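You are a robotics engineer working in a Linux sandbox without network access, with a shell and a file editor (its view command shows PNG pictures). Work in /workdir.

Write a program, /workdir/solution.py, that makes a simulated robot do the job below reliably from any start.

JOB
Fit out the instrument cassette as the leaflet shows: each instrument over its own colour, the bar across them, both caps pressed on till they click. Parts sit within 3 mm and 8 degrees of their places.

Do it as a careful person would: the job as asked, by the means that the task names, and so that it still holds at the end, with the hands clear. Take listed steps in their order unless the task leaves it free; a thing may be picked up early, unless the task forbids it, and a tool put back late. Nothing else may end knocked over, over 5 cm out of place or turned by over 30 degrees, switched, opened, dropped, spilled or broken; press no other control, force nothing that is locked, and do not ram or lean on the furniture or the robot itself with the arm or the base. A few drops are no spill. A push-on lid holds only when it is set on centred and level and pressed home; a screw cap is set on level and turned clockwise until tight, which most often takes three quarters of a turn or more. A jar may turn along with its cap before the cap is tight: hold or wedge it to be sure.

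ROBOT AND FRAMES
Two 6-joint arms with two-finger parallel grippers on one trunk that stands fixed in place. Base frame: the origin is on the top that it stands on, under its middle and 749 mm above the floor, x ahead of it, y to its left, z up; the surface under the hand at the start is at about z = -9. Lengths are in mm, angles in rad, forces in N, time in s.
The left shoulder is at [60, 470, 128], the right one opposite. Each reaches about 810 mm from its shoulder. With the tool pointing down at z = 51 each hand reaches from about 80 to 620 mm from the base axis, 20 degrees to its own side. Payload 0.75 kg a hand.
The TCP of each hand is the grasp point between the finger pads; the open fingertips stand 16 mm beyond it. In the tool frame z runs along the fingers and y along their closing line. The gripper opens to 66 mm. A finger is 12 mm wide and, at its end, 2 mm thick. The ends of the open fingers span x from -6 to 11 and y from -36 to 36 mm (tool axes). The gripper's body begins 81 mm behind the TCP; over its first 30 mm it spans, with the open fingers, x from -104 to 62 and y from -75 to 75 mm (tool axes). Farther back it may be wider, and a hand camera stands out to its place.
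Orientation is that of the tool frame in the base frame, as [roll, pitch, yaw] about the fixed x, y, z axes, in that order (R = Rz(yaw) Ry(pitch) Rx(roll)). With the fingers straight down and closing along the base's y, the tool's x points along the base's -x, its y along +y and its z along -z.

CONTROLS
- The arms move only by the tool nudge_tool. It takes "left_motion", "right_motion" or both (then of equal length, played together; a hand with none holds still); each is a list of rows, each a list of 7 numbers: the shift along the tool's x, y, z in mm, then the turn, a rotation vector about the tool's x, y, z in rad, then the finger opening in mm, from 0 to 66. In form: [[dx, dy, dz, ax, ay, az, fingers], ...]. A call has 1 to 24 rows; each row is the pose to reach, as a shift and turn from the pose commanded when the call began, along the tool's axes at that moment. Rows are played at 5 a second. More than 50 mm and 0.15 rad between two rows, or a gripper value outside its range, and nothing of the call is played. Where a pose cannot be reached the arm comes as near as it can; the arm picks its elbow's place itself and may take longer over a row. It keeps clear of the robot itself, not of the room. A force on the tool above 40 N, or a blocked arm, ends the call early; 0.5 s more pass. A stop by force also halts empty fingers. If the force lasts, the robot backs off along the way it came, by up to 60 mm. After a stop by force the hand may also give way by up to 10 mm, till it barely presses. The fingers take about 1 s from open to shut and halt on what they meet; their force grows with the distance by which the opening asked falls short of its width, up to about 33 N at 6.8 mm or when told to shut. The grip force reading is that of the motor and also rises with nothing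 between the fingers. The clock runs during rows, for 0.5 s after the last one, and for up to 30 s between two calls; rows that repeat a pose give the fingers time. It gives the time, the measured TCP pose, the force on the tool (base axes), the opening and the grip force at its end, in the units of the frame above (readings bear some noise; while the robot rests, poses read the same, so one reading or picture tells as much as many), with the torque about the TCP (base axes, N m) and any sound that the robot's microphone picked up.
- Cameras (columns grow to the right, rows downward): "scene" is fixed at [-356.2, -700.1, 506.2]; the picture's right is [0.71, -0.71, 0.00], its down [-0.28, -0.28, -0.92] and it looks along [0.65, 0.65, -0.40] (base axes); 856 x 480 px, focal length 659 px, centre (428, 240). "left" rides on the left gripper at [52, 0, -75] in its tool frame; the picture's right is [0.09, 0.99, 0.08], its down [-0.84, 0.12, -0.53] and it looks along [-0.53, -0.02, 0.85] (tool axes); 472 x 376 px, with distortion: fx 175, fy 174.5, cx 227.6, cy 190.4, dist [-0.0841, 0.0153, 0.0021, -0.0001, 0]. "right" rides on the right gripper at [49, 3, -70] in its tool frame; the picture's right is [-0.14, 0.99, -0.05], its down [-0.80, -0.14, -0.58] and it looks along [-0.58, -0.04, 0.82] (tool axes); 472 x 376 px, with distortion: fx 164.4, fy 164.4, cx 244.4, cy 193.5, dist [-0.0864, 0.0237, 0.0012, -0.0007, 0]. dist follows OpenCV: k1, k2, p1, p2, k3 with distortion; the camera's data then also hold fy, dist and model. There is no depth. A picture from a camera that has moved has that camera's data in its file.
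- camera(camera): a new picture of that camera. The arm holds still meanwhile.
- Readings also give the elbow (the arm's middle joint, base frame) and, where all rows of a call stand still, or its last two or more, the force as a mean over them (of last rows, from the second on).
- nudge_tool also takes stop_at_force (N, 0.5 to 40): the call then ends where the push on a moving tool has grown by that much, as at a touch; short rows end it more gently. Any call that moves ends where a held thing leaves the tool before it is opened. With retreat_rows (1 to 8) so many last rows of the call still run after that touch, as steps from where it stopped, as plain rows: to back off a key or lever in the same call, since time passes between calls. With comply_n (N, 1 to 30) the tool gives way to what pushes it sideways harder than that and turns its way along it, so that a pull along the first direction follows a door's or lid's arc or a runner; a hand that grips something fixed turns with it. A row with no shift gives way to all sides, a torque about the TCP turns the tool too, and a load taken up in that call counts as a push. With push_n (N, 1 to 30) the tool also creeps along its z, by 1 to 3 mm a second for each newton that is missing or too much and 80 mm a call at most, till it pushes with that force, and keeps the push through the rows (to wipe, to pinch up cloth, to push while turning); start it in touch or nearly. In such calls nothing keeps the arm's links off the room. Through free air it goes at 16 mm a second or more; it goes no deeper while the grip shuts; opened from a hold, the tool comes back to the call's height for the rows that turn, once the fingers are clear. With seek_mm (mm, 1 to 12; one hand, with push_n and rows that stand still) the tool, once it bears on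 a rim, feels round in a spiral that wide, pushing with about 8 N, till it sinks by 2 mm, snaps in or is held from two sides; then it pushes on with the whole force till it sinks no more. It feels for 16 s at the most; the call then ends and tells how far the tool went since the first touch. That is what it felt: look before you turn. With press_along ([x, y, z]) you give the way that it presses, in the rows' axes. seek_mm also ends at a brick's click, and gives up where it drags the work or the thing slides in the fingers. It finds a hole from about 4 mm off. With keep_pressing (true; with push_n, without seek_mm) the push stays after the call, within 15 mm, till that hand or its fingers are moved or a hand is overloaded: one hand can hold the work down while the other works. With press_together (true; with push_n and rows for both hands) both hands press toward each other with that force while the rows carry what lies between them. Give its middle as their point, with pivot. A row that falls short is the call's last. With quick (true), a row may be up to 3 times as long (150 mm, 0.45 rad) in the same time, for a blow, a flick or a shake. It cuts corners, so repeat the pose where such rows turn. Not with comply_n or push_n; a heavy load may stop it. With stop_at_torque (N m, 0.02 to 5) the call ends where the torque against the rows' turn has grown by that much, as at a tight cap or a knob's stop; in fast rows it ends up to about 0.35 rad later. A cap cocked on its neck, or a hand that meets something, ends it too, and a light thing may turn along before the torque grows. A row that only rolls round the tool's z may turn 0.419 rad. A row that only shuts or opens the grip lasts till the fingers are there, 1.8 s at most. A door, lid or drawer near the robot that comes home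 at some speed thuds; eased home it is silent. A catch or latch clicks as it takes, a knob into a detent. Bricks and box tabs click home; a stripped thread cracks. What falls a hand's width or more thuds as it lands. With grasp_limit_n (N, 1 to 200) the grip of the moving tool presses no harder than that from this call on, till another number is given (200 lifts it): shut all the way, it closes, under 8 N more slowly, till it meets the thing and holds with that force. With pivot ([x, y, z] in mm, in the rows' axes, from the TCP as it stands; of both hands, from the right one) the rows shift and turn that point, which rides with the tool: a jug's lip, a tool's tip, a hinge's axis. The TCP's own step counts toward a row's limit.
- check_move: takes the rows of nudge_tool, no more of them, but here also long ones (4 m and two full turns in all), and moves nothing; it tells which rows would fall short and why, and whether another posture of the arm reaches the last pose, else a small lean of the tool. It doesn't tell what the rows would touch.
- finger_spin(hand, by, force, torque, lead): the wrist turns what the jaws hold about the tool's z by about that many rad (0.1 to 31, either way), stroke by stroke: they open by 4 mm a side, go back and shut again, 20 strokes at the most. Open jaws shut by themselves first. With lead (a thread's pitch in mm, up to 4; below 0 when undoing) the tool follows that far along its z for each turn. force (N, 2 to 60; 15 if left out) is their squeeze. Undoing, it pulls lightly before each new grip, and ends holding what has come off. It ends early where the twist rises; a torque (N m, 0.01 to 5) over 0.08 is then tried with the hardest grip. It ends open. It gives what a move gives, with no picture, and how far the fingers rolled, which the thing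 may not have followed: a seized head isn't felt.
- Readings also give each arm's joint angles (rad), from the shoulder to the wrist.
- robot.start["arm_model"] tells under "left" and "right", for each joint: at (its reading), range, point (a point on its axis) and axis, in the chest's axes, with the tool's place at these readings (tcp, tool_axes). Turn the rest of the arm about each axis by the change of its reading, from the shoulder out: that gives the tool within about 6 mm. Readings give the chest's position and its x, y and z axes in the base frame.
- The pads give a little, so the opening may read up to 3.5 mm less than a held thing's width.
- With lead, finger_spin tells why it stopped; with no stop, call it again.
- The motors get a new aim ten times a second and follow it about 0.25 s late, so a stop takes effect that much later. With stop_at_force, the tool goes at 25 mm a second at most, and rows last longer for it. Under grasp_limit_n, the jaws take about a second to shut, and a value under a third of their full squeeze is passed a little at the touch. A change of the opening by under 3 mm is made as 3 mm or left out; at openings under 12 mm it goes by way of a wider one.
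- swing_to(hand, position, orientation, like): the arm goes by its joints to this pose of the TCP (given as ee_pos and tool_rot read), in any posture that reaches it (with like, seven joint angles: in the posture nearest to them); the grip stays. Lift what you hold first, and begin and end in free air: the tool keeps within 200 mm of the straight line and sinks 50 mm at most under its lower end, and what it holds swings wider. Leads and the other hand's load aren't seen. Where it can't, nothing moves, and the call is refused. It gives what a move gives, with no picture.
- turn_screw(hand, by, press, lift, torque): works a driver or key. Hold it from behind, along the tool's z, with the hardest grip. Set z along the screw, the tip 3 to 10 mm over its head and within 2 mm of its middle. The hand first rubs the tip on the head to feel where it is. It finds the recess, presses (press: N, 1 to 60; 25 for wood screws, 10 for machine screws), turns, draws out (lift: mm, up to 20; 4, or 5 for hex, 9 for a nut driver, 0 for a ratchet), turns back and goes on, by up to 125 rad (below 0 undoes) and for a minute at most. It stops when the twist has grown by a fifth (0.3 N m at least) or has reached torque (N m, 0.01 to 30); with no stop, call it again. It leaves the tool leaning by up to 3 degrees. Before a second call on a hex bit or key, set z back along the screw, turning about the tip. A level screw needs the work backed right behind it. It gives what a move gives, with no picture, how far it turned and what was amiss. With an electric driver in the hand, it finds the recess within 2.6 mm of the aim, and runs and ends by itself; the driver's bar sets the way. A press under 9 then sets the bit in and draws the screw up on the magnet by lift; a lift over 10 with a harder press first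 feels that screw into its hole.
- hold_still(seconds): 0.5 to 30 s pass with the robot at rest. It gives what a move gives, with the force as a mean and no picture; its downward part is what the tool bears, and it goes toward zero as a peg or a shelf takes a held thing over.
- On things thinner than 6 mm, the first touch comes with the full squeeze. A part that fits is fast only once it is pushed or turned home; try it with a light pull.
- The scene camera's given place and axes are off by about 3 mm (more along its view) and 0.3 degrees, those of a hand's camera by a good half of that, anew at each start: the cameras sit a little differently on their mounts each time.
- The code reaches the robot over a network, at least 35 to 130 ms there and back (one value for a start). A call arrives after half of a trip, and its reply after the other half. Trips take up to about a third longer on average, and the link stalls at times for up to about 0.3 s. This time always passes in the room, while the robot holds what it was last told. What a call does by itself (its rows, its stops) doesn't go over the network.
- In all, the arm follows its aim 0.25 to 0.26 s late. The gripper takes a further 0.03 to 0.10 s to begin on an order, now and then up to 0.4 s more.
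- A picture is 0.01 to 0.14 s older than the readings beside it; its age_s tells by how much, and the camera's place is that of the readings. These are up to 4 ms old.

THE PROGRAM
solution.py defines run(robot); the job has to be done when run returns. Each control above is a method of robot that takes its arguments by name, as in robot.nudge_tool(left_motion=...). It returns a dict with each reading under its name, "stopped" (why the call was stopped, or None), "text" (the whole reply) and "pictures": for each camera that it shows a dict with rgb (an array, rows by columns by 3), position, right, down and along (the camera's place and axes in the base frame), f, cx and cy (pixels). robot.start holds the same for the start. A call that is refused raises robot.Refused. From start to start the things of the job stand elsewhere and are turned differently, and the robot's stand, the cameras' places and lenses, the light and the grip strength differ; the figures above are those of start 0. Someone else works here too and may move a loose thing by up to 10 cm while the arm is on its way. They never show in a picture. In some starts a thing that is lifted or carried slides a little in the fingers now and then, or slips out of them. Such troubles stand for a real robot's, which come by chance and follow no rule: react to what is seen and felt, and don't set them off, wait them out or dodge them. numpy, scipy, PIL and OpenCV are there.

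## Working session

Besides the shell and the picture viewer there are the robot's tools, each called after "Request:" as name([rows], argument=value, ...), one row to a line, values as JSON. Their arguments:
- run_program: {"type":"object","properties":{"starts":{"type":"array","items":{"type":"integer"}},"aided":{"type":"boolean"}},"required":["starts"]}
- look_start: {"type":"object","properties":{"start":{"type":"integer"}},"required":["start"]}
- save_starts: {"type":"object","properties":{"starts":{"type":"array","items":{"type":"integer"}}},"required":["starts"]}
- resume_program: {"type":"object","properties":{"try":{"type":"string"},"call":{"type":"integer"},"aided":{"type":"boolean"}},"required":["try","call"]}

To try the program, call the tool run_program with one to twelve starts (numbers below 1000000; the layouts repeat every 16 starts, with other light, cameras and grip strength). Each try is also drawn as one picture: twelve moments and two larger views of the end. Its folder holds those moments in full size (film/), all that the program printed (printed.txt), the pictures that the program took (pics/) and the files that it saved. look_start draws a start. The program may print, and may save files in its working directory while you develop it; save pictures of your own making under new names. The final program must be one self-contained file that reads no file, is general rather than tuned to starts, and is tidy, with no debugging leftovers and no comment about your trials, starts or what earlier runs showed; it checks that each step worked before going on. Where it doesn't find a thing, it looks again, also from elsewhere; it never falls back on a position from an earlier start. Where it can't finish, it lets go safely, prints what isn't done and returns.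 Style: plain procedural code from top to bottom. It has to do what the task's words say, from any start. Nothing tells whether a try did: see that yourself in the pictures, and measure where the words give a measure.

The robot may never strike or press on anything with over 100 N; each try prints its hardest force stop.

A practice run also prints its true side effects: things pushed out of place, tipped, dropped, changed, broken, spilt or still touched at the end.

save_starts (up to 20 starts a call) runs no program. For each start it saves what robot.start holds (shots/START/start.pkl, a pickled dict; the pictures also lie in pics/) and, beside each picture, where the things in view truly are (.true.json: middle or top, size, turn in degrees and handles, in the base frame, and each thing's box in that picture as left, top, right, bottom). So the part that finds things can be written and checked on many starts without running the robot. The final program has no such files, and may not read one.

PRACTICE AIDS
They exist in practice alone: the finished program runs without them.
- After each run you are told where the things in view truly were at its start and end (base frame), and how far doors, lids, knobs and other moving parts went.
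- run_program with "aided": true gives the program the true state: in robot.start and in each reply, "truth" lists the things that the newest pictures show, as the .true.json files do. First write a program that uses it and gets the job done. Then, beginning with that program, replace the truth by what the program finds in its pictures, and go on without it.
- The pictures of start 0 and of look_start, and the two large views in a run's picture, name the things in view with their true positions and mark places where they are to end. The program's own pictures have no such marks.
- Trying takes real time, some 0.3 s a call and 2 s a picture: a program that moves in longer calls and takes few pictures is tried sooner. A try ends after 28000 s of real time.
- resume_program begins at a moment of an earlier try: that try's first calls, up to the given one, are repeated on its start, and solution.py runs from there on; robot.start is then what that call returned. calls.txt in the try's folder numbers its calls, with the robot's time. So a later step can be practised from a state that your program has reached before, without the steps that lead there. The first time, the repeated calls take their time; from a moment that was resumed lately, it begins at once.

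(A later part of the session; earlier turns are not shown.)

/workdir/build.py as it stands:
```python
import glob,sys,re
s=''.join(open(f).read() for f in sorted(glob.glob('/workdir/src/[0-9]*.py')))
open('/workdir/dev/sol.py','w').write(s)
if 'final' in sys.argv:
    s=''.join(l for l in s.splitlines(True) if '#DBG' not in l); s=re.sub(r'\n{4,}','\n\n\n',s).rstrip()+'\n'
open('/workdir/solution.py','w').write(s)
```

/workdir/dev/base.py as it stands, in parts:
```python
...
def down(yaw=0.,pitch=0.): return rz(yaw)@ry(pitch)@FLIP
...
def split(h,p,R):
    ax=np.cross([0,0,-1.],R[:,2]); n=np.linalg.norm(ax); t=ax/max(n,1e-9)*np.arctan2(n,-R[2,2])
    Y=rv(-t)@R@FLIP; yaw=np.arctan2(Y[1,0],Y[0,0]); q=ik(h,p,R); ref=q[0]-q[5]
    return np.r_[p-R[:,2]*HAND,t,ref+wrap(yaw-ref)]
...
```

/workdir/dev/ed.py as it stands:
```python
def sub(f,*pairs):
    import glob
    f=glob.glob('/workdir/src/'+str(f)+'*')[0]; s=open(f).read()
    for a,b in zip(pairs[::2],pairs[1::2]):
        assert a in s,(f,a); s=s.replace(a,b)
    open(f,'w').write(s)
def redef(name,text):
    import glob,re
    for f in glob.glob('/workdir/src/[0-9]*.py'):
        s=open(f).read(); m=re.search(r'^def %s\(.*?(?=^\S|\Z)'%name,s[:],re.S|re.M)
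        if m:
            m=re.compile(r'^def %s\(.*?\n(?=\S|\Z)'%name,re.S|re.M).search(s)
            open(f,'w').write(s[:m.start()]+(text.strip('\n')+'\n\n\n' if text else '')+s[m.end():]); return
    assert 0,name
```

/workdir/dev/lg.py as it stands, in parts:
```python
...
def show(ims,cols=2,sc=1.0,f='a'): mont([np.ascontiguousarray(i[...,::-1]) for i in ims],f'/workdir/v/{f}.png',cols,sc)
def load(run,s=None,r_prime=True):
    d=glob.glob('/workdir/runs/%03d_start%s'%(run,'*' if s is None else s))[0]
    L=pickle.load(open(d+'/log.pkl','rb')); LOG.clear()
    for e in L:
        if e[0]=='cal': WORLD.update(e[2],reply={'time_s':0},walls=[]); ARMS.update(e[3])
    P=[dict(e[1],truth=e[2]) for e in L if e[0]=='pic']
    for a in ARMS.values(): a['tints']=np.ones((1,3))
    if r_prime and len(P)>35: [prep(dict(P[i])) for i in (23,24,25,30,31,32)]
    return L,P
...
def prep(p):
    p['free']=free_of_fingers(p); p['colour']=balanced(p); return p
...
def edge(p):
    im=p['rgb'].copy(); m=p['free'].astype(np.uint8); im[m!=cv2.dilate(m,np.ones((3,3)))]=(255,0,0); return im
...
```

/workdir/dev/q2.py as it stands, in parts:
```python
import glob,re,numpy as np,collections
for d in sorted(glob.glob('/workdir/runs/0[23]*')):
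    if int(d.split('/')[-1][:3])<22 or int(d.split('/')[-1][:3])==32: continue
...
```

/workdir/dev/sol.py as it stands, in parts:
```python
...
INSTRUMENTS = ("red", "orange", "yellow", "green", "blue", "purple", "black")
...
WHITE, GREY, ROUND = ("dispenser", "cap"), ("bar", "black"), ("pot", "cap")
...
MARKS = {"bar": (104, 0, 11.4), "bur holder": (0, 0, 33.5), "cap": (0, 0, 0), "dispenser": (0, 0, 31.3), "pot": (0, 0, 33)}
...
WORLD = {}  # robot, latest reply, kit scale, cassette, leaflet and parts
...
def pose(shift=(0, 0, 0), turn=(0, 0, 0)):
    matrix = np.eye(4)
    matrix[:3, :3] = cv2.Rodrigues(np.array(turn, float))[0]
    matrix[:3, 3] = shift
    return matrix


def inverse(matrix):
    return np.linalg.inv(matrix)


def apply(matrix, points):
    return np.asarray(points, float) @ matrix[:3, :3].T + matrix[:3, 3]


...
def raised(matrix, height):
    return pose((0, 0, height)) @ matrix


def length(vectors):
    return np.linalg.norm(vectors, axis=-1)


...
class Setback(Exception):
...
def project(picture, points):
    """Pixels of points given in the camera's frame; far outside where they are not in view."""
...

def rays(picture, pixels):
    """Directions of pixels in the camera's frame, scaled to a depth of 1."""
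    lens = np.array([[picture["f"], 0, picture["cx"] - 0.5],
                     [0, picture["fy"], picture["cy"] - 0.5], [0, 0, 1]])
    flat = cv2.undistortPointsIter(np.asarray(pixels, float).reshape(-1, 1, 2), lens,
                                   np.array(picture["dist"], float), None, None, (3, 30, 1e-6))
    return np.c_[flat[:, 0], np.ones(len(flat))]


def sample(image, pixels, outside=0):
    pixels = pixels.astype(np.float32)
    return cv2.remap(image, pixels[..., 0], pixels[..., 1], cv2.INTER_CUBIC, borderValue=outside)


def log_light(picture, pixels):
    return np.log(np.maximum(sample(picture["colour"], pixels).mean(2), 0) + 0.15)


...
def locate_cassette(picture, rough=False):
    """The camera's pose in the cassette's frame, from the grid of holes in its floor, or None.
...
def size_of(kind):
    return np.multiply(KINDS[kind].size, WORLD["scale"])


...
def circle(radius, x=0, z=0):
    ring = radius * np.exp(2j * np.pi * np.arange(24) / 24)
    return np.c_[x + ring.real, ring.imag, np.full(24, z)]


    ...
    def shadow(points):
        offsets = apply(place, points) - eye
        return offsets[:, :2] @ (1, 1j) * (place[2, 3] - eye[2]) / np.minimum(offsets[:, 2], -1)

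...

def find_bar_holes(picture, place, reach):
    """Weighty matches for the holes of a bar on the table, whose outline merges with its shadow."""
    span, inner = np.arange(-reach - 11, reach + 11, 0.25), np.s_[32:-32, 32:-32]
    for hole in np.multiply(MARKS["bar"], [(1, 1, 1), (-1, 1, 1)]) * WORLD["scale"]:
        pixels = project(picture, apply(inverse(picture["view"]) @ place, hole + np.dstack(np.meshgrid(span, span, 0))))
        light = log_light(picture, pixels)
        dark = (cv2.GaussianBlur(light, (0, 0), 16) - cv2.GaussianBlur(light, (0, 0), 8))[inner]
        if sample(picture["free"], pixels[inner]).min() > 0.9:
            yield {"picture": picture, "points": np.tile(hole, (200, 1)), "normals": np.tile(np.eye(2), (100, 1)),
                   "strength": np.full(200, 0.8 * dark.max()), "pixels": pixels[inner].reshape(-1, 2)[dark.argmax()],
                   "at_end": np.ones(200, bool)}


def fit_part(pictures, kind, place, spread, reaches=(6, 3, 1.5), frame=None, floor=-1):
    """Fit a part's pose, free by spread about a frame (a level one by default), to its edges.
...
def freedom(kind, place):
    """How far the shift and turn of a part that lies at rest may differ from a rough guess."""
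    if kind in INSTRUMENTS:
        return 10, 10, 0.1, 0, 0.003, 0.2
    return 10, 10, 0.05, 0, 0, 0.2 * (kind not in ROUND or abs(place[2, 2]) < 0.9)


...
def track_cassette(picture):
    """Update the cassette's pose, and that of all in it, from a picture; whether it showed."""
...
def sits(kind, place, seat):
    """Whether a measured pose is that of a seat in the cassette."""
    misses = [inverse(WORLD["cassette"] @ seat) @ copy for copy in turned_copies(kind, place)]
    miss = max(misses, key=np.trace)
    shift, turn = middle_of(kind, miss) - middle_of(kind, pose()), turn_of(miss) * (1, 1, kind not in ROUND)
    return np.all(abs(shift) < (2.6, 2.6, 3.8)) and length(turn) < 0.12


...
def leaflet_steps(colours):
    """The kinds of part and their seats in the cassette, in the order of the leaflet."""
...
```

View /workdir/v/a.png

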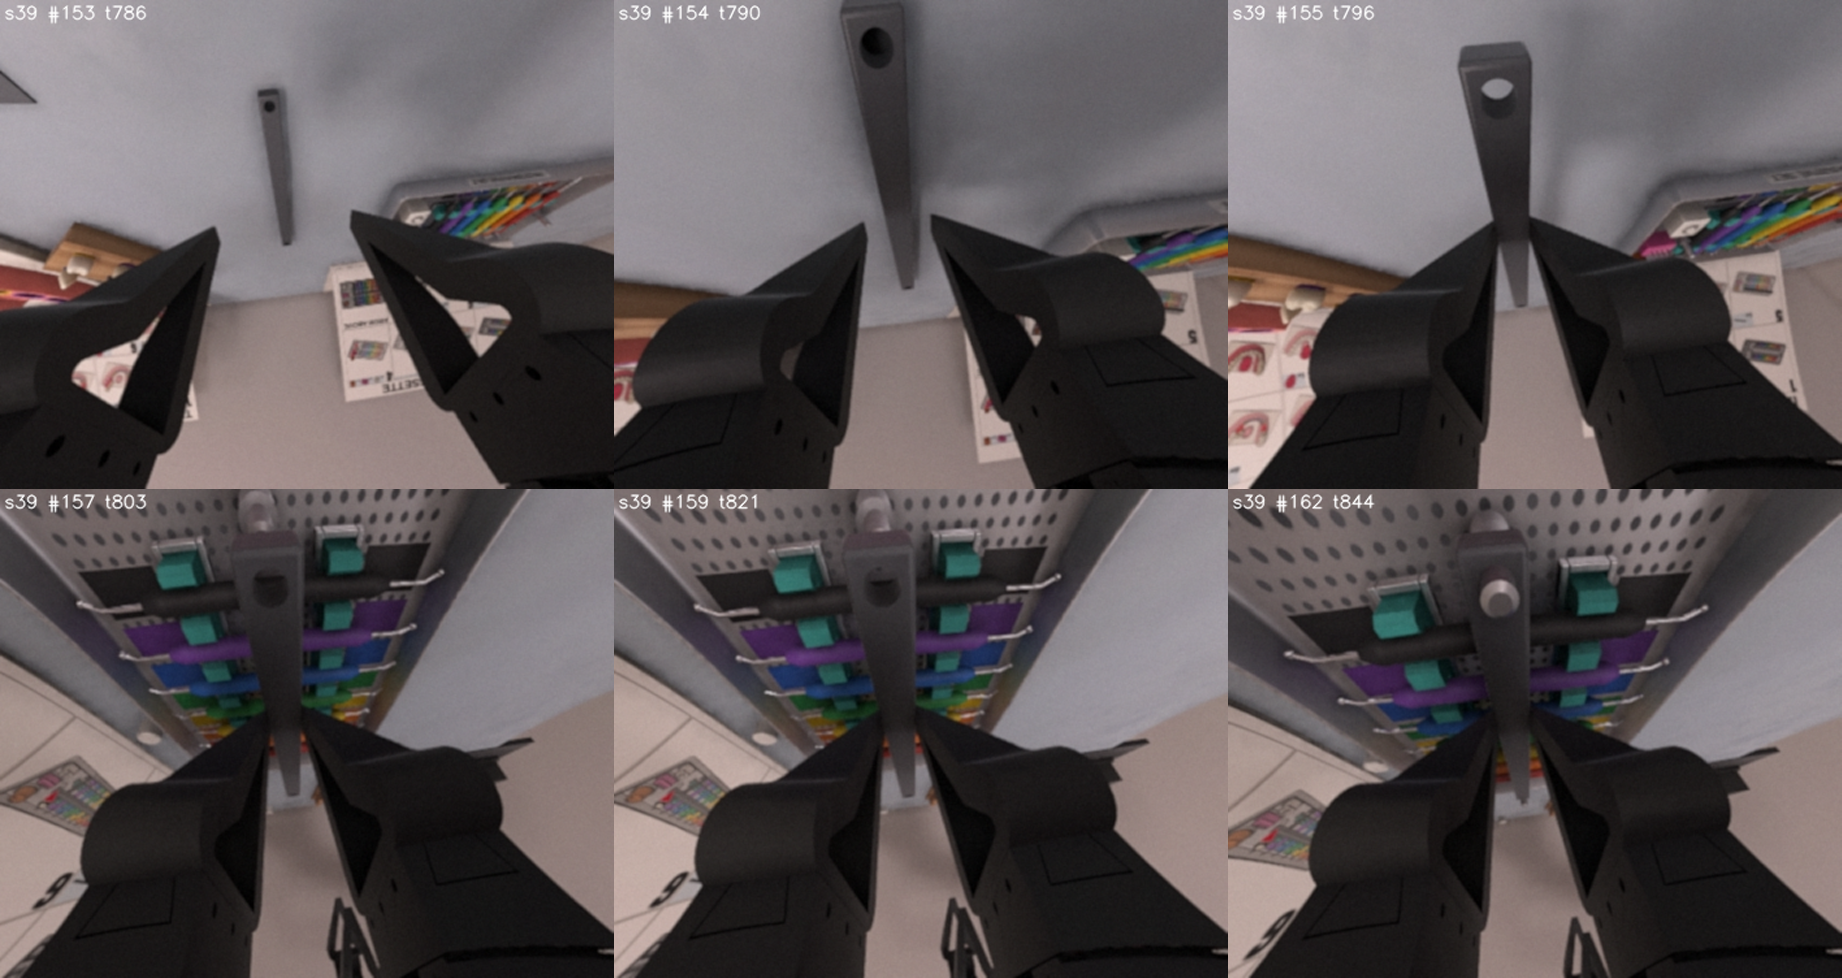

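```bash
cd /workdir/dev && cat > q3.py <<'E'
from lg import *
import os
D=[]
for d in sorted(glob.glob('/workdir/runs/0[23]*')):
    r=int(d.split('/')[-1][:3]); s=d.split('start')[1]
    if r<22 or r==32 or not os.path.exists(d+'/log.pkl'): continue
    try: L,P=load(r,s)
    except Exception as e: continue
    if not any(e[0]=='cal' for e in L): continue
    F=[]; down=None
    for e in L:
        if e[0]=='fit' and e[2]=='bar':
            if e[4]=='over': F=[]
            if e[4] in('over','near','held'): F.append(e)
            if e[4]=='check' and down is not None:
                last=F[-1]; true=inverse(P[last[1]]['tool'])@last[3]@pose((-down[0],0,0))
                D.append(dict(name='%d:%s'%(r,s),scale=WORLD['scale'],true=true,fits=[(f[4],prep(dict(P[f[1]],truth=None)),f[3]) for f in F[:5]],down=down)); F=[]; down=None
        if e[0]=='note' and e[2].startswith('down') and F: down=np.array(e[2].replace('[',' ').replace(']',' ').split()[1:7],float)
pickle.dump(D,open('bars.pkl','wb'))
for d in D: print(d['name'],d['down'],'near',(inverse(d['fits'][0][2])@d['fits'][1][2])[:3,3],'pitch %.2f'%d['true'][2,0], 'way %.0f'%d['true'][0,0])
E
python3 q3.py
```

```text
22:4 [ 0.18 -0.54  1.04  0.18 -0.86  1.86] near [0.66 0.01 0.  ] pitch 0.17 way -1
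22:5 [ 0.55  0.05  0.39  0.55 -0.26  1.77] near [ 0.9   0.18 -0.05] pitch 0.32 way -1
22:7 [ 1.3  -0.71 -0.94  1.29  0.52  0.37] near [-0.63  0.16 -0.02] pitch 0.49 way -1
22:8 [ 0.18 -0.4   5.5   0.12 -1.74  0.91] near [-1.18  0.29 -0.07] pitch 0.18 way -1
25:16 [ 0.73 -0.45 -0.24  0.73  0.3  -0.23] near [ 1.41  0.13 -0.08] pitch 0.16 way -1
25:18 [-2.47  0.82  1.47 -2.48 -0.14  3.66] near [-2.61 -0.05  0.02] pitch 0.45 way -1
25:19 [0.48 0.63 3.63 0.46 0.66 0.34] near [ 0.31  0.29 -0.04] pitch 0.33 way -1
25:20 [-0.14 -0.15 -1.46 -0.14 -0.37 -0.99] near [ 0.74 -0.21 -0.01] pitch 0.18 way -1
25:22 [0.31 0.21 0.71 0.31 0.6  0.67] near [ 0.34 -0.52  0.01] pitch 0.17 way -1
25:25 [ 0.13 -0.03  0.48  0.13 -0.32  0.17] near [-1.8   0.08 -0.  ] pitch 0.16 way -1
25:26 [ 0.61 -0.55  0.65  0.61 -0.93  0.78] near [-0.17 -0.11  0.  ] pitch 0.17 way -1
25:27 [-1.9  -0.43  0.41 -1.9   0.38  0.72] near [-2.15  0.22  0.05] pitch 0.31 way -1
25:28 [ 0.52  0.06 -0.14  0.52  0.44  1.02] near [-0.55  0.31 -0.02] pitch 0.17 way -1
25:30 [0.68 0.79 0.4  0.67 0.45 1.61] near [-0.29  0.16  0.04] pitch 0.45 way -1
26:13 [-2.24 -0.19  0.67 -2.24  0.93  0.01] near [-2.01  0.3   0.07] pitch 0.17 way -1
26:15 [-0.75 -0.5   0.23 -0.75  0.58  0.53] near [-0.44 -0.04  0.03] pitch 0.32 way -1
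26:17 [-1.11 -0.38  1.31 -1.11 -0.35  1.63] near [1.1  0.29 0.17] pitch 0.33 way -1
26:27 [ 0.48 -0.68 -0.19  0.47 -0.24  1.01] near [ 0.22 -0.15  0.04] pitch 0.32 way -1
33:34 [ 0.66 -0.2   0.29  0.66 -0.34  0.86] near [-0.09  0.4  -0.13] pitch 0.33 way -1
33:36 [ 0.74 -0.11  0.64  0.74  0.45  0.34] near [0.07 0.4  0.3 ] pitch 0.17 way -1
33:37 [-1.57  1.67  3.56 -1.58 -0.    3.58] near [ 0.25 -0.21  0.17] pitch -0.33 way 1
33:39 [-4.33 -0.59  1.7  -4.33 -0.95  1.17] near [-3.45  0.13  0.02] pitch 0.44 way -1
33:40 [ 0.27 -0.04  0.49  0.27  0.59  0.2 ] near [ 0.42  0.42 -0.54] pitch 0.17 way -1
33:42 [ 0.39 -0.3   0.22  0.39  0.42 -0.02] near [ 0.41 -0.24  0.12] pitch 0.16 way -1
33:44 [-0.14  0.25  0.55 -0.14  0.03  0.74] near [ 0.75 -0.38  0.03] pitch -0.17 way 1
33:46 [0.49 0.16 0.67 0.49 0.55 1.64] near [-1.05  0.48  0.05] pitch 0.45 way -1
33:48 [ 0.27 -0.65  0.27  0.26  0.67  1.45] near [ 1.23  0.19 -0.03] pitch 0.16 way -1
33:51 [ 0.53  0.48  0.36  0.52 -0.35  1.18] near [-0.21  0.25  0.01] pitch 0.32 way -1
33:57 [ 0.57 -0.32 -0.06  0.56 -0.1  -1.39] near [ 0.09  0.07 -0.46] pitch 0.17 way -1
33:65 [ 0.61 -0.53  3.94  0.6  -1.52  3.08] near [ 0.08  0.49 -0.01] pitch 0.34 way -1
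```

```bash
cd /workdir/dev && cat > q4.py <<'E'
from lg import *
D=pickle.load(open('bars.pkl','rb'))
def rim(picture,place,hole,reach=6):
    span=np.arange(-reach-7,reach+7.1,0.25)
    pixels=project(picture,apply(inverse(picture['view'])@place,hole+np.dstack(np.meshgrid(span,span,0))))
    light=cv2.GaussianBlur(log_light(picture,pixels),(0,0),1)
    free=sample(picture['free'],pixels)>0.9
    gy,gx=np.gradient(light); sc=0
    for x,y,_ in circle(1):
        sh=np.round(-4*4.3*WORLD['scale']*np.array([y,x])).astype(int)
        sc=sc+np.roll(np.sqrt(np.maximum(abs(gx*x+gy*y)-abs(gx*y-gy*x),0))*cv2.erode(free.astype(np.uint8),np.ones((5,5))),sh,(0,1))
    sc=cv2.GaussianBlur(sc/24,(0,0),1)[20:-20,20:-20]; j,i=np.unravel_index(sc.argmax(),sc.shape)
    im=np.clip(sample(picture['rgb'],pixels)*1.8,0,255).astype(np.uint8); cv2.circle(im,(int(i+20),int(j+20)),1,(255,255,0),-1)
    return span[i+20],span[j+20],sc.max(),im
ims=[]
for d in D:
    WORLD['scale']=d['scale']; o=[]
    shift=(inverse(d['fits'][2][2])@d['fits'][2][1]['tool']@d['true'])[0,3]
    for tag,p,place in d['fits'][:4]:
        if tag=='held': place=place@pose((shift,0,0))
        else: place=d['fits'][1][2]@pose((shift,0,0))
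        hole=np.multiply((104,0,11.4),WORLD['scale'])*(np.sign(d['true'][0,0]),1,1)
        x,y,s,im=rim(p,place,hole); o.append('%5.1f %5.1f %3.0f |'%(x,y,1000*s)); ims.append(im)
    print(d['name'].ljust(6),'%5.1f :'%shift,*o)
show(ims,16,1.0)
E
python3 q4.py
```

```text
22:4    -0.2 :  -0.5   0.0 238 |   0.2   0.0 289 |   0.0   0.0 188 |   0.2   0.0 149 |
22:5    -0.6 :  -0.2   0.2 283 |   0.2   0.0 336 |  -1.8   0.2 219 |   0.8  -0.2 124 |
22:7    -0.4 :   0.8  -0.2 313 |   8.0  -3.5  37 |  -4.0   0.0 134 |   2.2   0.2 136 |
22:8    -0.2 :   1.5   0.5 270 |   1.5   0.2 337 |   0.2   0.2 329 |  -0.2   0.5 169 |
25:16   -0.7 :   0.2   0.5 205 |   0.8   0.0 293 |   1.0   0.0 339 |   1.0   0.0 144 |
25:18    0.7 :   1.5  -0.2 364 |   1.2  -0.2 449 |   1.5  -0.2 286 |   1.5   0.0 215 |
25:19   -0.4 :   1.8   0.0 216 |   1.2   0.0 305 |   0.5   0.0 224 |   0.8   0.0 150 |
25:20    0.1 :  -1.0  -0.2 217 |  -0.2   0.0 273 |  -2.5   0.2 206 |   0.0   0.2 134 |
25:22   -0.3 :   0.0   0.5 284 |   0.2   0.0 339 |   0.2   0.0 216 |   0.5   0.2 149 |
25:25   -0.1 :   2.0   0.0 321 |   8.0   3.2  46 |   7.5  -3.5 118 |   8.0  -4.0  82 |
25:26   -0.6 :   0.8  -0.2 372 |   0.8   0.0 435 |   0.8   0.0 268 |   1.5   0.2 155 |
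25:27    1.9 :   0.2  -0.2 394 |   0.2   0.0 146 |   1.0   0.0 202 |   1.0   0.0 128 |
25:28   -0.5 :   0.8   2.0 265 |   0.5   1.8 358 |   0.0   0.2 256 |   0.2   0.0 151 |
25:30   -0.7 :   0.8  -0.2 340 |   0.8   0.0 429 |   0.5   0.0 331 |   0.5   0.0 202 |
26:13    2.2 :   3.0   0.8 268 |   2.8   0.8  78 |  -0.2   0.5 161 |   4.8  -6.5  92 |
26:15    0.8 :   0.0   0.0 281 |   0.0  -0.2 128 |  -0.8   0.5 154 |   5.5  -6.2  95 |
26:17    1.1 :  -1.0  -0.5 318 |  -3.0   0.5 201 |  -1.5   0.5 134 |   4.2  -6.2 106 |
26:27   -0.5 :   0.5   0.0 386 |   0.5   0.0 122 |  -2.0   0.2 155 |   1.8  -7.2  91 |
33:34   -0.7 :   0.8  -0.5 414 |   0.5  -0.5 376 |   0.8   0.0 206 |   0.5  -0.2 168 |
33:36   -0.7 :   2.2   0.8 336 |   2.0   0.8 349 |   0.8   0.0 220 |   1.0   0.0 163 |
33:37    0.9 :  -1.8   0.5 312 |  -1.8   0.2 388 |   1.5  -0.5 190 |  -1.0   0.2 147 |
33:39    3.5 :  -0.5  -0.2 246 |  -0.2   0.0 342 |   0.8   0.0 196 |   1.0   0.0 241 |
33:40   -0.3 :   1.2   0.0 356 |   1.0   0.0 407 |   0.2  -0.2 266 |   0.0   0.2 190 |
33:42   -0.4 :   0.5   0.0 386 |   0.5  -0.2 376 |   0.5   0.0 276 |   0.8   0.2 135 |
33:44    0.1 :  -1.0   0.5 303 |  -1.0   0.2 360 |   0.0  -0.2 275 |  -0.2  -0.2 162 |
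33:46   -0.5 :   1.5  -0.5 316 |   1.5  -0.2 365 |   0.5   0.0 213 |   0.8  -0.2 123 |
33:48   -0.3 :  -0.2   0.2 284 |   0.0   0.2 338 |   0.2   0.2 293 |   0.0   0.0 170 |
33:51   -0.5 :   1.0  -0.2 365 |   1.0   0.0 444 |   0.8   0.0 215 |   0.8   0.0 155 |
33:57   -0.6 :   0.5  -0.2 219 |   0.5  -0.5 298 |   0.5   0.5 271 |   0.5   0.0 172 |
33:65   -0.5 :   1.2  -0.8 287 |   0.5  -0.5 394 |   0.5  -0.2 223 |   0.5   0.0 142 |
```

View /workdir/v/a.png

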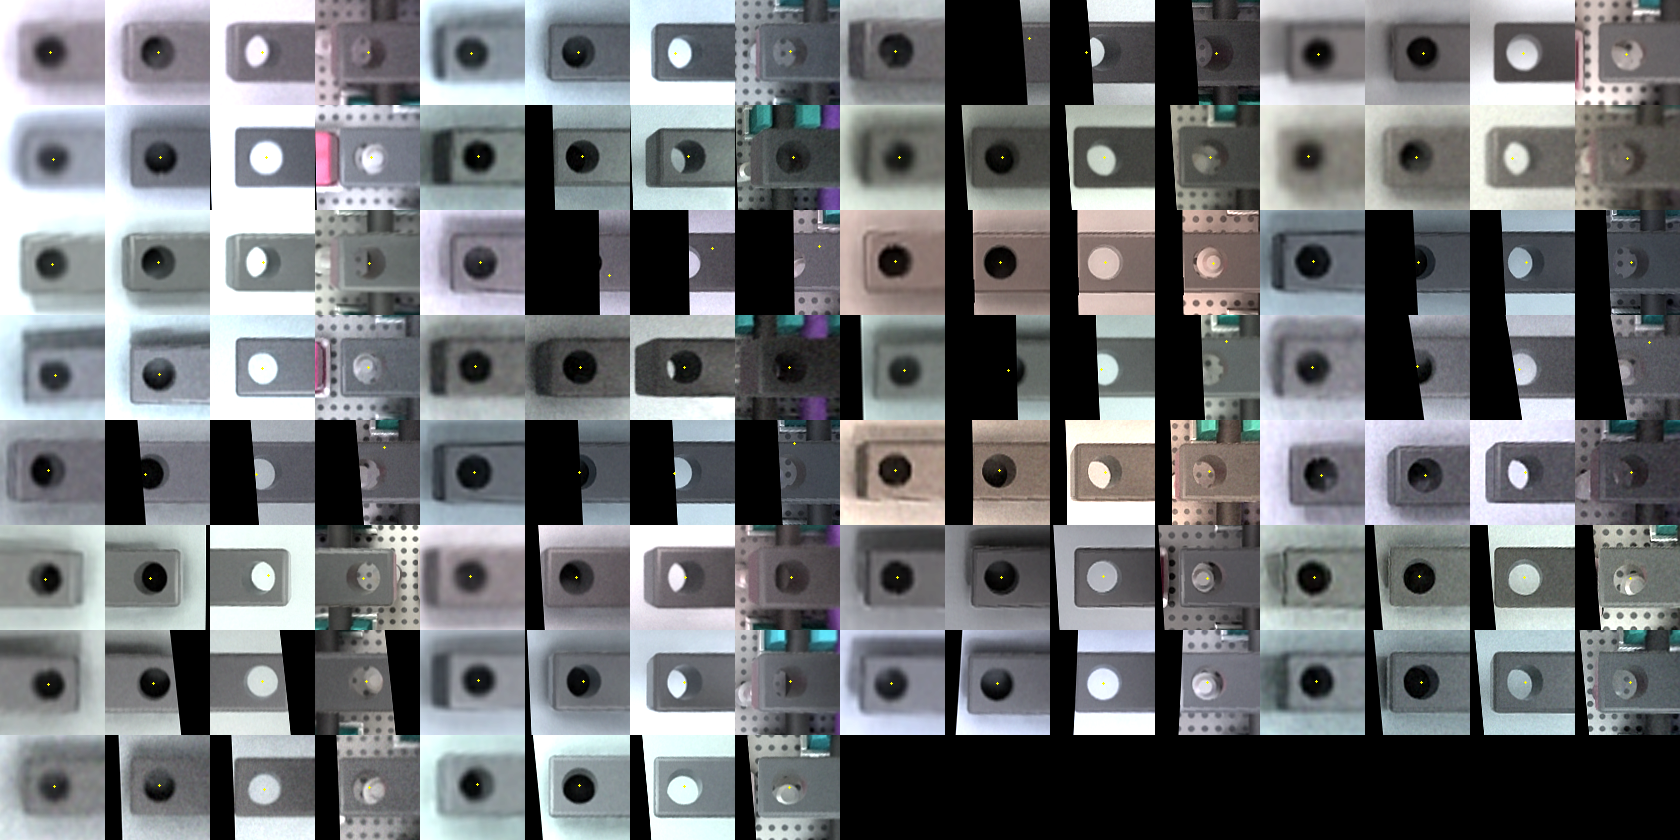

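```bash
cd /workdir && cp -r src dev/src_033 && grep -n "outside" src/*.py | head; python3 - <<'E'
import sys; sys.path.insert(0,'/workdir/dev')
from ed import *
sub('30','''def sample(image, pixels, outside=0):
    pixels = pixels.astype(np.float32)
    return cv2.remap(image, pixels[..., 0], pixels[..., 1], cv2.INTER_CUBIC, borderValue=outside)


def log_light(picture, pixels):
    return np.log(np.maximum(sample(picture["colour"], pixels).mean(2), 0) + 0.15)
''','''def sample(image, pixels, outside=0):
    pixels = pixels.astype(np.float32)
    return cv2.remap(image, pixels[..., 0], pixels[..., 1], cv2.INTER_CUBIC, borderValue=[outside] * 3)


def log_light(picture, pixels):
    return np.log(np.maximum(sample(picture["colour"], pixels, outside=0.5).mean(2), 0) + 0.15)
''')
redef('find_bar_holes','''def find_bar_holes(picture, place, reach):
    """Weighty matches for the holes of a bar on the table, whose outline merges with its shadow."""
    span, inner = np.arange(-reach - 11, reach + 11, 0.25), np.s_[32:-32, 32:-32]
    for hole in np.multiply(MARKS["bar"], [(1, 1, 1), (-1, 1, 1)]) * WORLD["scale"]:
        eye = apply(inverse(place), picture["view"][:3, 3]) - hole
        pixels = pixels_of(picture, hole + np.dstack(np.meshgrid(span, span, 0)), place)
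        light = log_light(picture, pixels)
        dark = (cv2.GaussianBlur(light, (0, 0), 16) - cv2.GaussianBlur(light, (0, 0), 8))[inner]
        whole = cv2.erode(sample(picture["free"], pixels), np.ones((37, 37)))[inner] > 0.9
        if whole.flat[dark.argmax()] and eye[2] > 0.45 * length(eye):
            yield {"picture": picture, "points": np.tile(hole, (200, 1)), "normals": np.tile(np.eye(2), (100, 1)),
                   "strength": np.full(200, 0.8 * dark.max()), "at_end": np.ones(200, bool),
                   "pixels": pixels[inner].reshape(-1, 2)[dark.argmax()]}
''')
sub('30','''def rays(picture, pixels):''','''def pixels_of(picture, points, frame=np.eye(4)):
    """Pixels of points given in the world or in a frame of it."""
    return project(picture, apply(inverse(picture["view"]) @ frame, points))


def rays(picture, pixels):''')
E
grep -n 'project(' src/*.py | cut -c1-190
```

```text
src/30_camera.py:30:    """Pixels of points given in the camera's frame; far outside where they are not in view."""
src/30_camera.py:50:def sample(image, pixels, outside=0):
src/30_camera.py:52:    return cv2.remap(image, pixels[..., 0], pixels[..., 1], cv2.INTER_CUBIC, borderValue=outside)
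src/40_cassette.py:26:    outside = np.any((cells < 0) | (cells >= HOLE_COUNT), axis=-1)
src/40_cassette.py:27:    none = outside | (by_slots & covered) | ((x > 92) & (abs(y - 14) < 3))
src/55_outline.py:59:    outside = shadow(points) - 0.8j * np.exp(1j * np.angle(shadow(points + directions) - shadow(points)))
src/55_outline.py:62:        shows &= np.any(((outside[:, None] - border) * (np.roll(border, -1) - border).conj()).imag < 0, axis=1)
src/30_camera.py:29:def project(picture, points):
src/30_camera.py:43:    return project(picture, apply(inverse(picture["view"]) @ frame, points))
src/30_camera.py:72:            pixels = project(picture, apply(to_camera, front + back))
src/30_camera.py:85:    pixels = project(picture, table)
src/40_cassette.py:9:    flat = sample(grey, project(picture, apply(inverse(view), floor)))
src/40_cassette.py:44:        light.append(sample(picture["rgb"].min(2), project(picture, apply(inverse(view), spots))))
src/40_cassette.py:188:        pixels = project(picture, apply(inverse(picture["located"]), patches))
src/50_obstacles.py:10:    guess = project(second, apply(inverse(second["view"]), origin + 330 * ray)).astype(np.float32)
src/50_obstacles.py:17:    miss = length(project(second, apply(inverse(second["view"]), points)) - tracked[:, 0])
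src/55_outline.py:71:    pixels = project(picture, apply(to_camera, points))
src/55_outline.py:72:    normals = (project(picture, apply(to_camera, points + 0.1 * directions)) - pixels)[:, ::-1] * (-1, 1)
src/55_outline.py:127:                pixels = project(edge["picture"], apply(inverse(edge["picture"]["view"]) @ moved, edge["points"]))
src/60_parts.py:18:        pixels = project(picture, apply(inverse(picture["view"]), grid))
src/60_parts.py:152:        pixels = project(picture, apply(inverse(picture["view"]) @ place, line[None]))
src/60_parts.py:194:        pixels = project(picture, apply(inverse(picture["view"]) @ place, plane))
```

```bash
cd /workdir && python3 - <<'E'
import sys; sys.path.insert(0,'/workdir/dev')
from ed import *
sub('50','project(second, apply(inverse(second["view"]), origin + 330 * ray))','pixels_of(second, origin + 330 * ray)','project(second, apply(inverse(second["view"]), points))','pixels_of(second, points)')
sub('55','project(edge["picture"], apply(inverse(edge["picture"]["view"]) @ moved, edge["points"]))','pixels_of(edge["picture"], edge["points"], moved)')
sub('60','project(picture, apply(inverse(picture["view"]), grid))','pixels_of(picture, grid)','project(picture, apply(inverse(picture["view"]) @ place, line[None]))','pixels_of(picture, line[None], place)','project(picture, apply(inverse(picture["view"]) @ place, plane))','pixels_of(picture, plane, place)')
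E
python3 build.py; cd dev; cat > q5.py <<'E'
from lg import *
D=pickle.load(open('bars.pkl','rb')); E=[]
for d in D:
    WORLD['scale']=d['scale']; o=[]
    shift=(inverse(d['fits'][2][2])@d['fits'][2][1]['tool']@d['true'])[0,3]
    true=d['fits'][1][2]@pose((shift,0,0))
    _,p0,over=d['fits'][0]; _,p1,near=d['fits'][1]
    e=lambda q:(inverse(true)@q)[0,3]
    o2,s0=fit_part([p0],'bar',over,freedom('bar',over))
    a,s1=fit_part([p1],'bar',o2,freedom('bar',over))
    b,s2=fit_part([p1],'bar',o2,np.multiply(freedom('bar',over),(0.02,1,1,1,1,1)))
    E.append([e(over),e(near),e(o2),e(a),e(b),s0,s1,s2]); print(d['name'].ljust(6),np.array(E[-1]))
print(np.std(E,0))
E
python3 q5.py
```

```text
22:4   [-0.48  0.18 -0.94 -0.94 -0.94  0.94  0.89  0.89]
22:5   [-0.35  0.55 -0.21 -0.54 -0.53  0.94  0.84  0.84]
22:7   [ 1.04  0.4   1.52 -0.94  1.45  0.82  0.83  0.89]
22:8   [1.4  0.22 1.08 1.29 1.28 0.96 0.93 0.93]
25:16  [-0.68  0.73 -0.17  0.78  0.76  0.88  0.82  0.83]
25:18  [ 1.9  -0.71  1.45  0.48  0.49  0.98  0.96  0.96]
25:19  [0.06 0.37 1.75 0.53 0.55 0.79 0.85 0.85]
25:20  [-0.88 -0.14 -1.23 -1.5  -1.48  0.87  0.85  0.85]
25:22  [-0.03  0.31 -0.69 -0.84 -0.83  0.98  0.8   0.8 ]
25:25  [1.93 0.13 1.86 0.55 1.49 0.9  0.95 0.87]
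25:26  [0.78 0.61 0.3  0.61 0.6  0.9  0.88 0.88]
25:27  [ 0.25 -1.9  -0.25 -1.88  0.15  0.98  0.94  0.97]
25:28  [ 1.08  0.52 -0.08 -0.2  -0.19  0.82  0.66  0.66]
25:30  [0.97 0.68 0.87 0.39 0.41 1.   0.95 0.95]
26:13  [-0.23 -2.24  2.09 -4.26  1.54  0.81  0.62  0.45]
26:15  [-0.31 -0.75 -0.21 -1.77 -0.69  0.94  0.94  0.96]
26:17  [-2.21 -1.11 -2.37 -2.89 -2.8   0.87  0.8   0.8 ]
26:27  [ 0.26  0.48  0.24 -1.44  0.46  0.97  0.94  0.99]
33:34  [0.75 0.66 0.84 0.16 0.18 0.97 0.81 0.81]
33:36  [0.67 0.74 0.69 0.74 0.74 0.97 0.86 0.86]
33:37  [-1.14 -0.88 -1.12 -0.94 -0.94  0.92  0.79  0.79]
33:39  [-0.07 -3.52  0.02 -1.2  -1.16  0.73  0.66  0.67]
33:40  [-0.15  0.27  0.28  0.25  0.25  0.75  0.68  0.68]
33:42  [-0.02  0.39  0.02  0.32  0.31  0.98  0.93  0.93]
33:44  [-0.89 -0.14 -0.87  9.68 -0.12  0.76  0.68  0.43]
33:46  [1.54 0.49 1.52 0.72 0.73 0.93 0.9  0.9 ]
33:48  [-0.96  0.27 -0.84 -0.44 -0.21  0.87  0.62  0.62]
33:51  [0.74 0.53 0.7  0.44 0.44 0.97 0.95 0.95]
33:57  [0.48 0.57 0.43 0.39 0.39 0.85 0.73 0.73]
33:65  [0.37 0.45 0.32 0.37 0.38 0.89 0.81 0.8 ]
[0.93 0.98 1.02 2.17 0.94 0.08 0.11 0.14]
```

```bash
cd /workdir && python3 - <<'E'
import sys; sys.path.insert(0,'/workdir/dev')
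from ed import *
sub('55','''        eye = apply(inverse(place), picture["view"][:3, 3]) - hole
''','',' and eye[2] > 0.45 * length(eye)','')
E
python3 build.py; cd dev; sed -i 's/(0.02,1,1/(0.005,1,1/' q5.py; python3 q5.py
```

```text
22:4   [-0.48  0.18 -0.94 -0.99 -0.96  0.94  0.85  0.84]
22:5   [-0.35  0.55 -0.21 -0.49 -0.42  0.94  0.84  0.84]
22:7   [ 1.04  0.4   1.52 -0.1   1.46  0.82  0.89  0.9 ]
22:8   [1.4  0.22 1.08 1.29 1.22 0.96 0.96 0.96]
25:16  [-0.68  0.73 -0.17  0.75  0.69  0.88  0.86  0.85]
25:18  [ 1.9  -0.71  1.45  0.45  0.64  0.98  0.91  0.91]
25:19  [0.06 0.37 1.75 0.5  0.57 0.79 0.74 0.75]
25:20  [-0.88 -0.14 -1.23 -1.34 -1.39  0.87  0.78  0.78]
25:22  [-0.03  0.31 -0.69 -0.79 -0.74  0.98  0.81  0.81]
25:25  [1.93 0.13 1.86 1.25 1.8  0.9  0.98 0.98]
25:26  [0.78 0.61 0.3  0.45 0.64 0.9  0.91 0.91]
25:27  [ 0.25 -1.9  -0.25  0.2  -0.07  0.98  0.99  0.99]
25:28  [ 1.08  0.52 -0.08 -0.07 -0.03  0.82  0.69  0.7 ]
25:30  [0.97 0.68 0.87 0.47 0.45 1.   0.93 0.93]
26:13  [-0.23 -2.24  2.09 -1.58  1.93  0.81  0.83  0.74]
26:15  [-0.31 -0.75 -0.21 -0.71 -0.29  0.94  0.99  0.98]
26:17  [-2.21 -1.11 -2.37 -1.17 -2.39  0.87  0.87  0.86]
26:27  [0.26 0.48 0.24 0.5  0.37 0.97 1.   0.99]
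33:34  [0.75 0.66 0.84 0.17 0.06 0.97 0.81 0.82]
33:36  [0.67 0.74 0.69 0.83 0.8  0.97 0.86 0.86]
33:37  [-1.14 -0.88 -1.12 -0.91 -0.95  0.92  0.81  0.81]
33:39  [-0.07 -3.52  0.02 -0.97 -1.    0.73  0.67  0.68]
33:40  [-0.15  0.27  0.28  0.24  0.19  0.75  0.71  0.71]
33:42  [-0.02  0.39  0.02  0.31  0.25  0.98  0.95  0.94]
33:44  [-0.89 -0.14 -0.87 -0.11 -0.85  0.76  0.76  0.74]
33:46  [1.54 0.49 1.52 0.67 0.66 0.93 0.91 0.92]
33:48  [-0.96  0.27 -0.84 -0.21 -0.39  0.87  0.58  0.61]
33:51  [0.74 0.53 0.7  0.42 0.47 0.97 0.97 0.96]
33:57  [0.48 0.57 0.43 0.37 0.36 0.85 0.76 0.76]
33:65  [0.37 0.45 0.32 0.33 0.35 0.89 0.82 0.82]
[0.93 0.98 1.02 0.74 0.93 0.08 0.1  0.1 ]
```

```bash
cd /workdir/dev && cat > q6.py <<'E'
from lg import *
import os
for d in sorted(glob.glob('/workdir/runs/0[23]*')):
    r=int(d.split('/')[-1][:3]); s=d.split('start')[1]
    if r not in (25,26,33): continue
    L,P=load(r,s)
    C=[e for e in L if e[0]=='fit' and e[4]=='check']
    o=[]
    for kind in ('black','bar'):
        i=[k for k,e in enumerate(C) if e[2]==kind]
        if not i: continue
        i=i[0]; seat=dict(leaflet_steps(INSTRUMENTS))[kind]
        for j in (i-2,i):
            ps=[prep(dict(P[C[j+k][1]])) for k in (0,1)]
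            for p in ps: track_cassette(p) if WORLD.setdefault('parts',[]) is not None else 0
            for p in ps:
                v=locate_cassette(p)
                if v is not None: p['view']=WORLD['cassette']@v
            place=WORLD['cassette']@seat
            spread = 3, 3, 4, 0.005 * (kind not in INSTRUMENTS), 0.015, 0.05 * (kind not in ROUND)
            q,sup=fit_part(ps,kind,place,spread,frame=raised(place,0.8*size_of(kind)[2]))
            o.append('%s %.2f %s %s |'%(kind[:3]+'-+'[j==i],sup,'YES' if sits(kind,q,seat) else 'no ',' '.join('%4.1f'%v for v in (inverse(place)@q)[:3,3])))
    print('%d:%-3s'%(r,s),*o)
E
python3 q6.py
```

```text
25:13  bla- 0.28 YES -1.9 -0.7  1.1 | bla+ 0.65 YES  0.5 -0.9  1.0 |
25:15 
25:16  bla- 0.33 YES  0.8  0.8  2.7 | bla+ 0.60 YES  0.5 -0.9  0.2 | bar- 0.26 no   4.2  3.0 -0.2 | bar+ 0.50 YES  0.4  0.5  1.0 |
25:18  bla- 0.31 no   2.8 -0.8  0.8 | bla+ 0.74 YES  0.1  0.1  0.2 | bar- 0.35 no   0.9  0.0 -6.3 | bar+ 0.55 YES -0.6  0.5  1.0 |
25:19  bla- 0.28 YES  1.7 -0.7  0.9 | bla+ 0.70 YES  2.0 -0.5  0.1 | bar- 0.31 no   0.4  0.5 -4.4 | bar+ 0.55 YES -1.0 -0.0  0.8 |
25:20  bla- 0.43 no   3.5 -1.0  2.1 | bla+ 0.65 YES  0.7 -0.9  0.3 | bar- 0.41 no  -0.6 -0.2 -6.0 | bar+ 0.51 YES -0.8  0.9  0.9 |
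25:22  bla- 0.24 no   3.1 -0.5  0.3 | bla+ 0.79 YES -0.3 -0.6  0.4 | bar- 0.40 no  -1.3  4.4  7.3 | bar+ 0.46 YES -1.5  1.3 -1.4 |
25:25  bla- 0.35 YES -1.6 -0.3  0.1 | bla+ 0.60 YES -1.4 -0.3  1.1 | bar- 0.31 no  -0.1 -7.7  5.2 | bar+ 0.48 YES -1.0  0.9 -0.4 |
25:26  bla- 0.40 no   3.1 -0.6  0.9 | bla+ 0.78 YES  2.1  0.1 -0.2 | bar- 0.48 no  -5.1 -1.6 -5.6 | bar+ 0.62 YES -0.2  0.2  1.7 |
25:27  bla- 0.41 no   3.4 -1.2  1.0 | bla+ 0.72 YES -0.9 -0.4  0.2 | bar- 0.23 no  -1.0  6.5  0.2 | bar+ 0.59 YES -0.7  0.0  2.2 |
25:28  bla- 0.32 no  -2.8 -1.1  1.5 | bla+ 0.80 YES  0.6 -0.1  0.5 | bar- 0.35 no  -0.7  5.5  9.3 | bar+ 0.62 YES -0.8  0.4  1.3 |
25:30  bla- 0.36 no   3.6 -0.9  1.4 | bla+ 0.78 YES  0.0  0.6  0.5 | bar- 0.26 no  -0.1 -1.7  4.3 | bar+ 0.64 YES  0.3 -0.3  1.5 |
26:13  bla- 0.35 no  -4.6 -0.3  1.2 | bla+ 0.66 YES  0.5 -0.5  1.1 | bar- 0.28 YES -1.9 -0.1 -3.2 | bar+ 0.62 YES -0.8  0.2  1.6 |
26:15  bla- 0.35 no   4.4 -1.3  2.5 | bla+ 0.81 YES  0.0 -0.0  0.5 | bar- 0.34 no  -0.0  1.5 -6.5 | bar+ 0.59 YES -0.4  0.9  2.5 |
26:17  bla- 0.37 no  -2.6 -1.1  1.5 | bla+ 0.83 YES  0.8 -0.2  0.2 | bar- 0.28 YES -2.1 -1.6 -2.2 | bar+ 0.55 YES -0.7  1.2  2.2 |
26:27  bla- 0.38 no   3.4 -1.2  1.9 | bla+ 0.63 YES  0.1 -1.0  1.2 | bar- 0.27 YES  2.0  0.3  1.8 | bar+ 0.62 YES -0.2  0.2  2.1 |
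33:34  bla- 0.31 no   3.2 -0.7  1.7 | bla+ 0.71 YES  0.3 -1.6  0.9 | bar- 0.28 YES  0.1  1.2 -2.7 | bar+ 0.52 YES -0.1  0.4  2.6 |
33:36  bla- 0.37 no   3.4 -1.1  1.7 | bla+ 0.63 YES -0.2 -0.3  0.7 | bar- 0.35 YES -0.4 -1.0 -1.7 | bar+ 0.61 YES -1.4  0.8 -0.1 |
33:37  bla- 0.32 YES  0.0  0.5  1.8 | bla+ 0.71 YES  0.6 -0.9  0.8 | bar- 0.27 no   0.0  3.5 -3.2 | bar+ 0.52 YES -0.6  0.8  2.1 |
33:39  bla- 0.25 YES  1.9  0.0  1.6 | bla+ 0.59 YES -0.5 -0.8  1.1 | bar- 0.25 no   0.3 -1.7 -8.4 | bar+ 0.54 YES -1.0  0.8  0.7 |
33:40  bla- 0.34 no  -3.8 -0.7  3.7 | bla+ 0.48 YES  0.6 -1.3  2.3 | bar- 0.27 no   0.1  4.4  0.1 | bar+ 0.62 YES -0.9  0.3  1.9 |
33:42  bla- 0.39 no   3.0 -0.7  0.8 | bla+ 0.68 YES -0.0 -1.3  0.8 | bar- 0.32 no  -0.3 -1.5 -5.4 | bar+ 0.61 YES -0.6  0.1  2.1 |
33:44  bla- 0.39 no  -4.7 -0.4  3.6 | bla+ 0.65 YES -0.4 -1.5  0.9 | bar- 0.40 no  -1.2  0.9  4.4 | bar+ 0.59 YES -0.4  0.2  2.2 |
33:46  bla- 0.32 YES  2.5 -0.4  1.4 | bla+ 0.74 YES  0.3 -0.8  1.1 | bar- 0.24 no   0.1 -3.4  3.1 | bar+ 0.62 YES -0.6  0.6  1.9 |
33:48  bla- 0.42 YES -1.7 -1.6  2.7 | bla+ 0.57 YES  1.0 -1.3  1.4 | bar- 0.31 no  -0.6  1.0 -6.4 | bar+ 0.59 YES -0.9  0.9 -0.6 |
33:51  bla- 0.35 no   3.3 -0.5  1.0 | bla+ 0.64 YES  0.8 -1.1  0.5 | bar- 0.41 no  -0.8  2.1 -6.8 | bar+ 0.56 YES -0.6  1.2  1.3 |
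33:57  bla- 0.46 no   3.2 -0.8  3.2 | bla+ 0.69 YES -0.1 -0.7  1.7 | bar- 0.39 no   0.1 -3.9  2.2 | bar+ 0.47 YES -0.5  0.7  0.1 |
33:65  bla- 0.35 no   4.3 -1.1  1.8 | bla+ 0.71 YES  0.9 -0.5  0.9 | bar- 0.39 YES -0.2 -2.4 -0.4 | bar+ 0.61 YES -0.0  1.1  2.2 |
```

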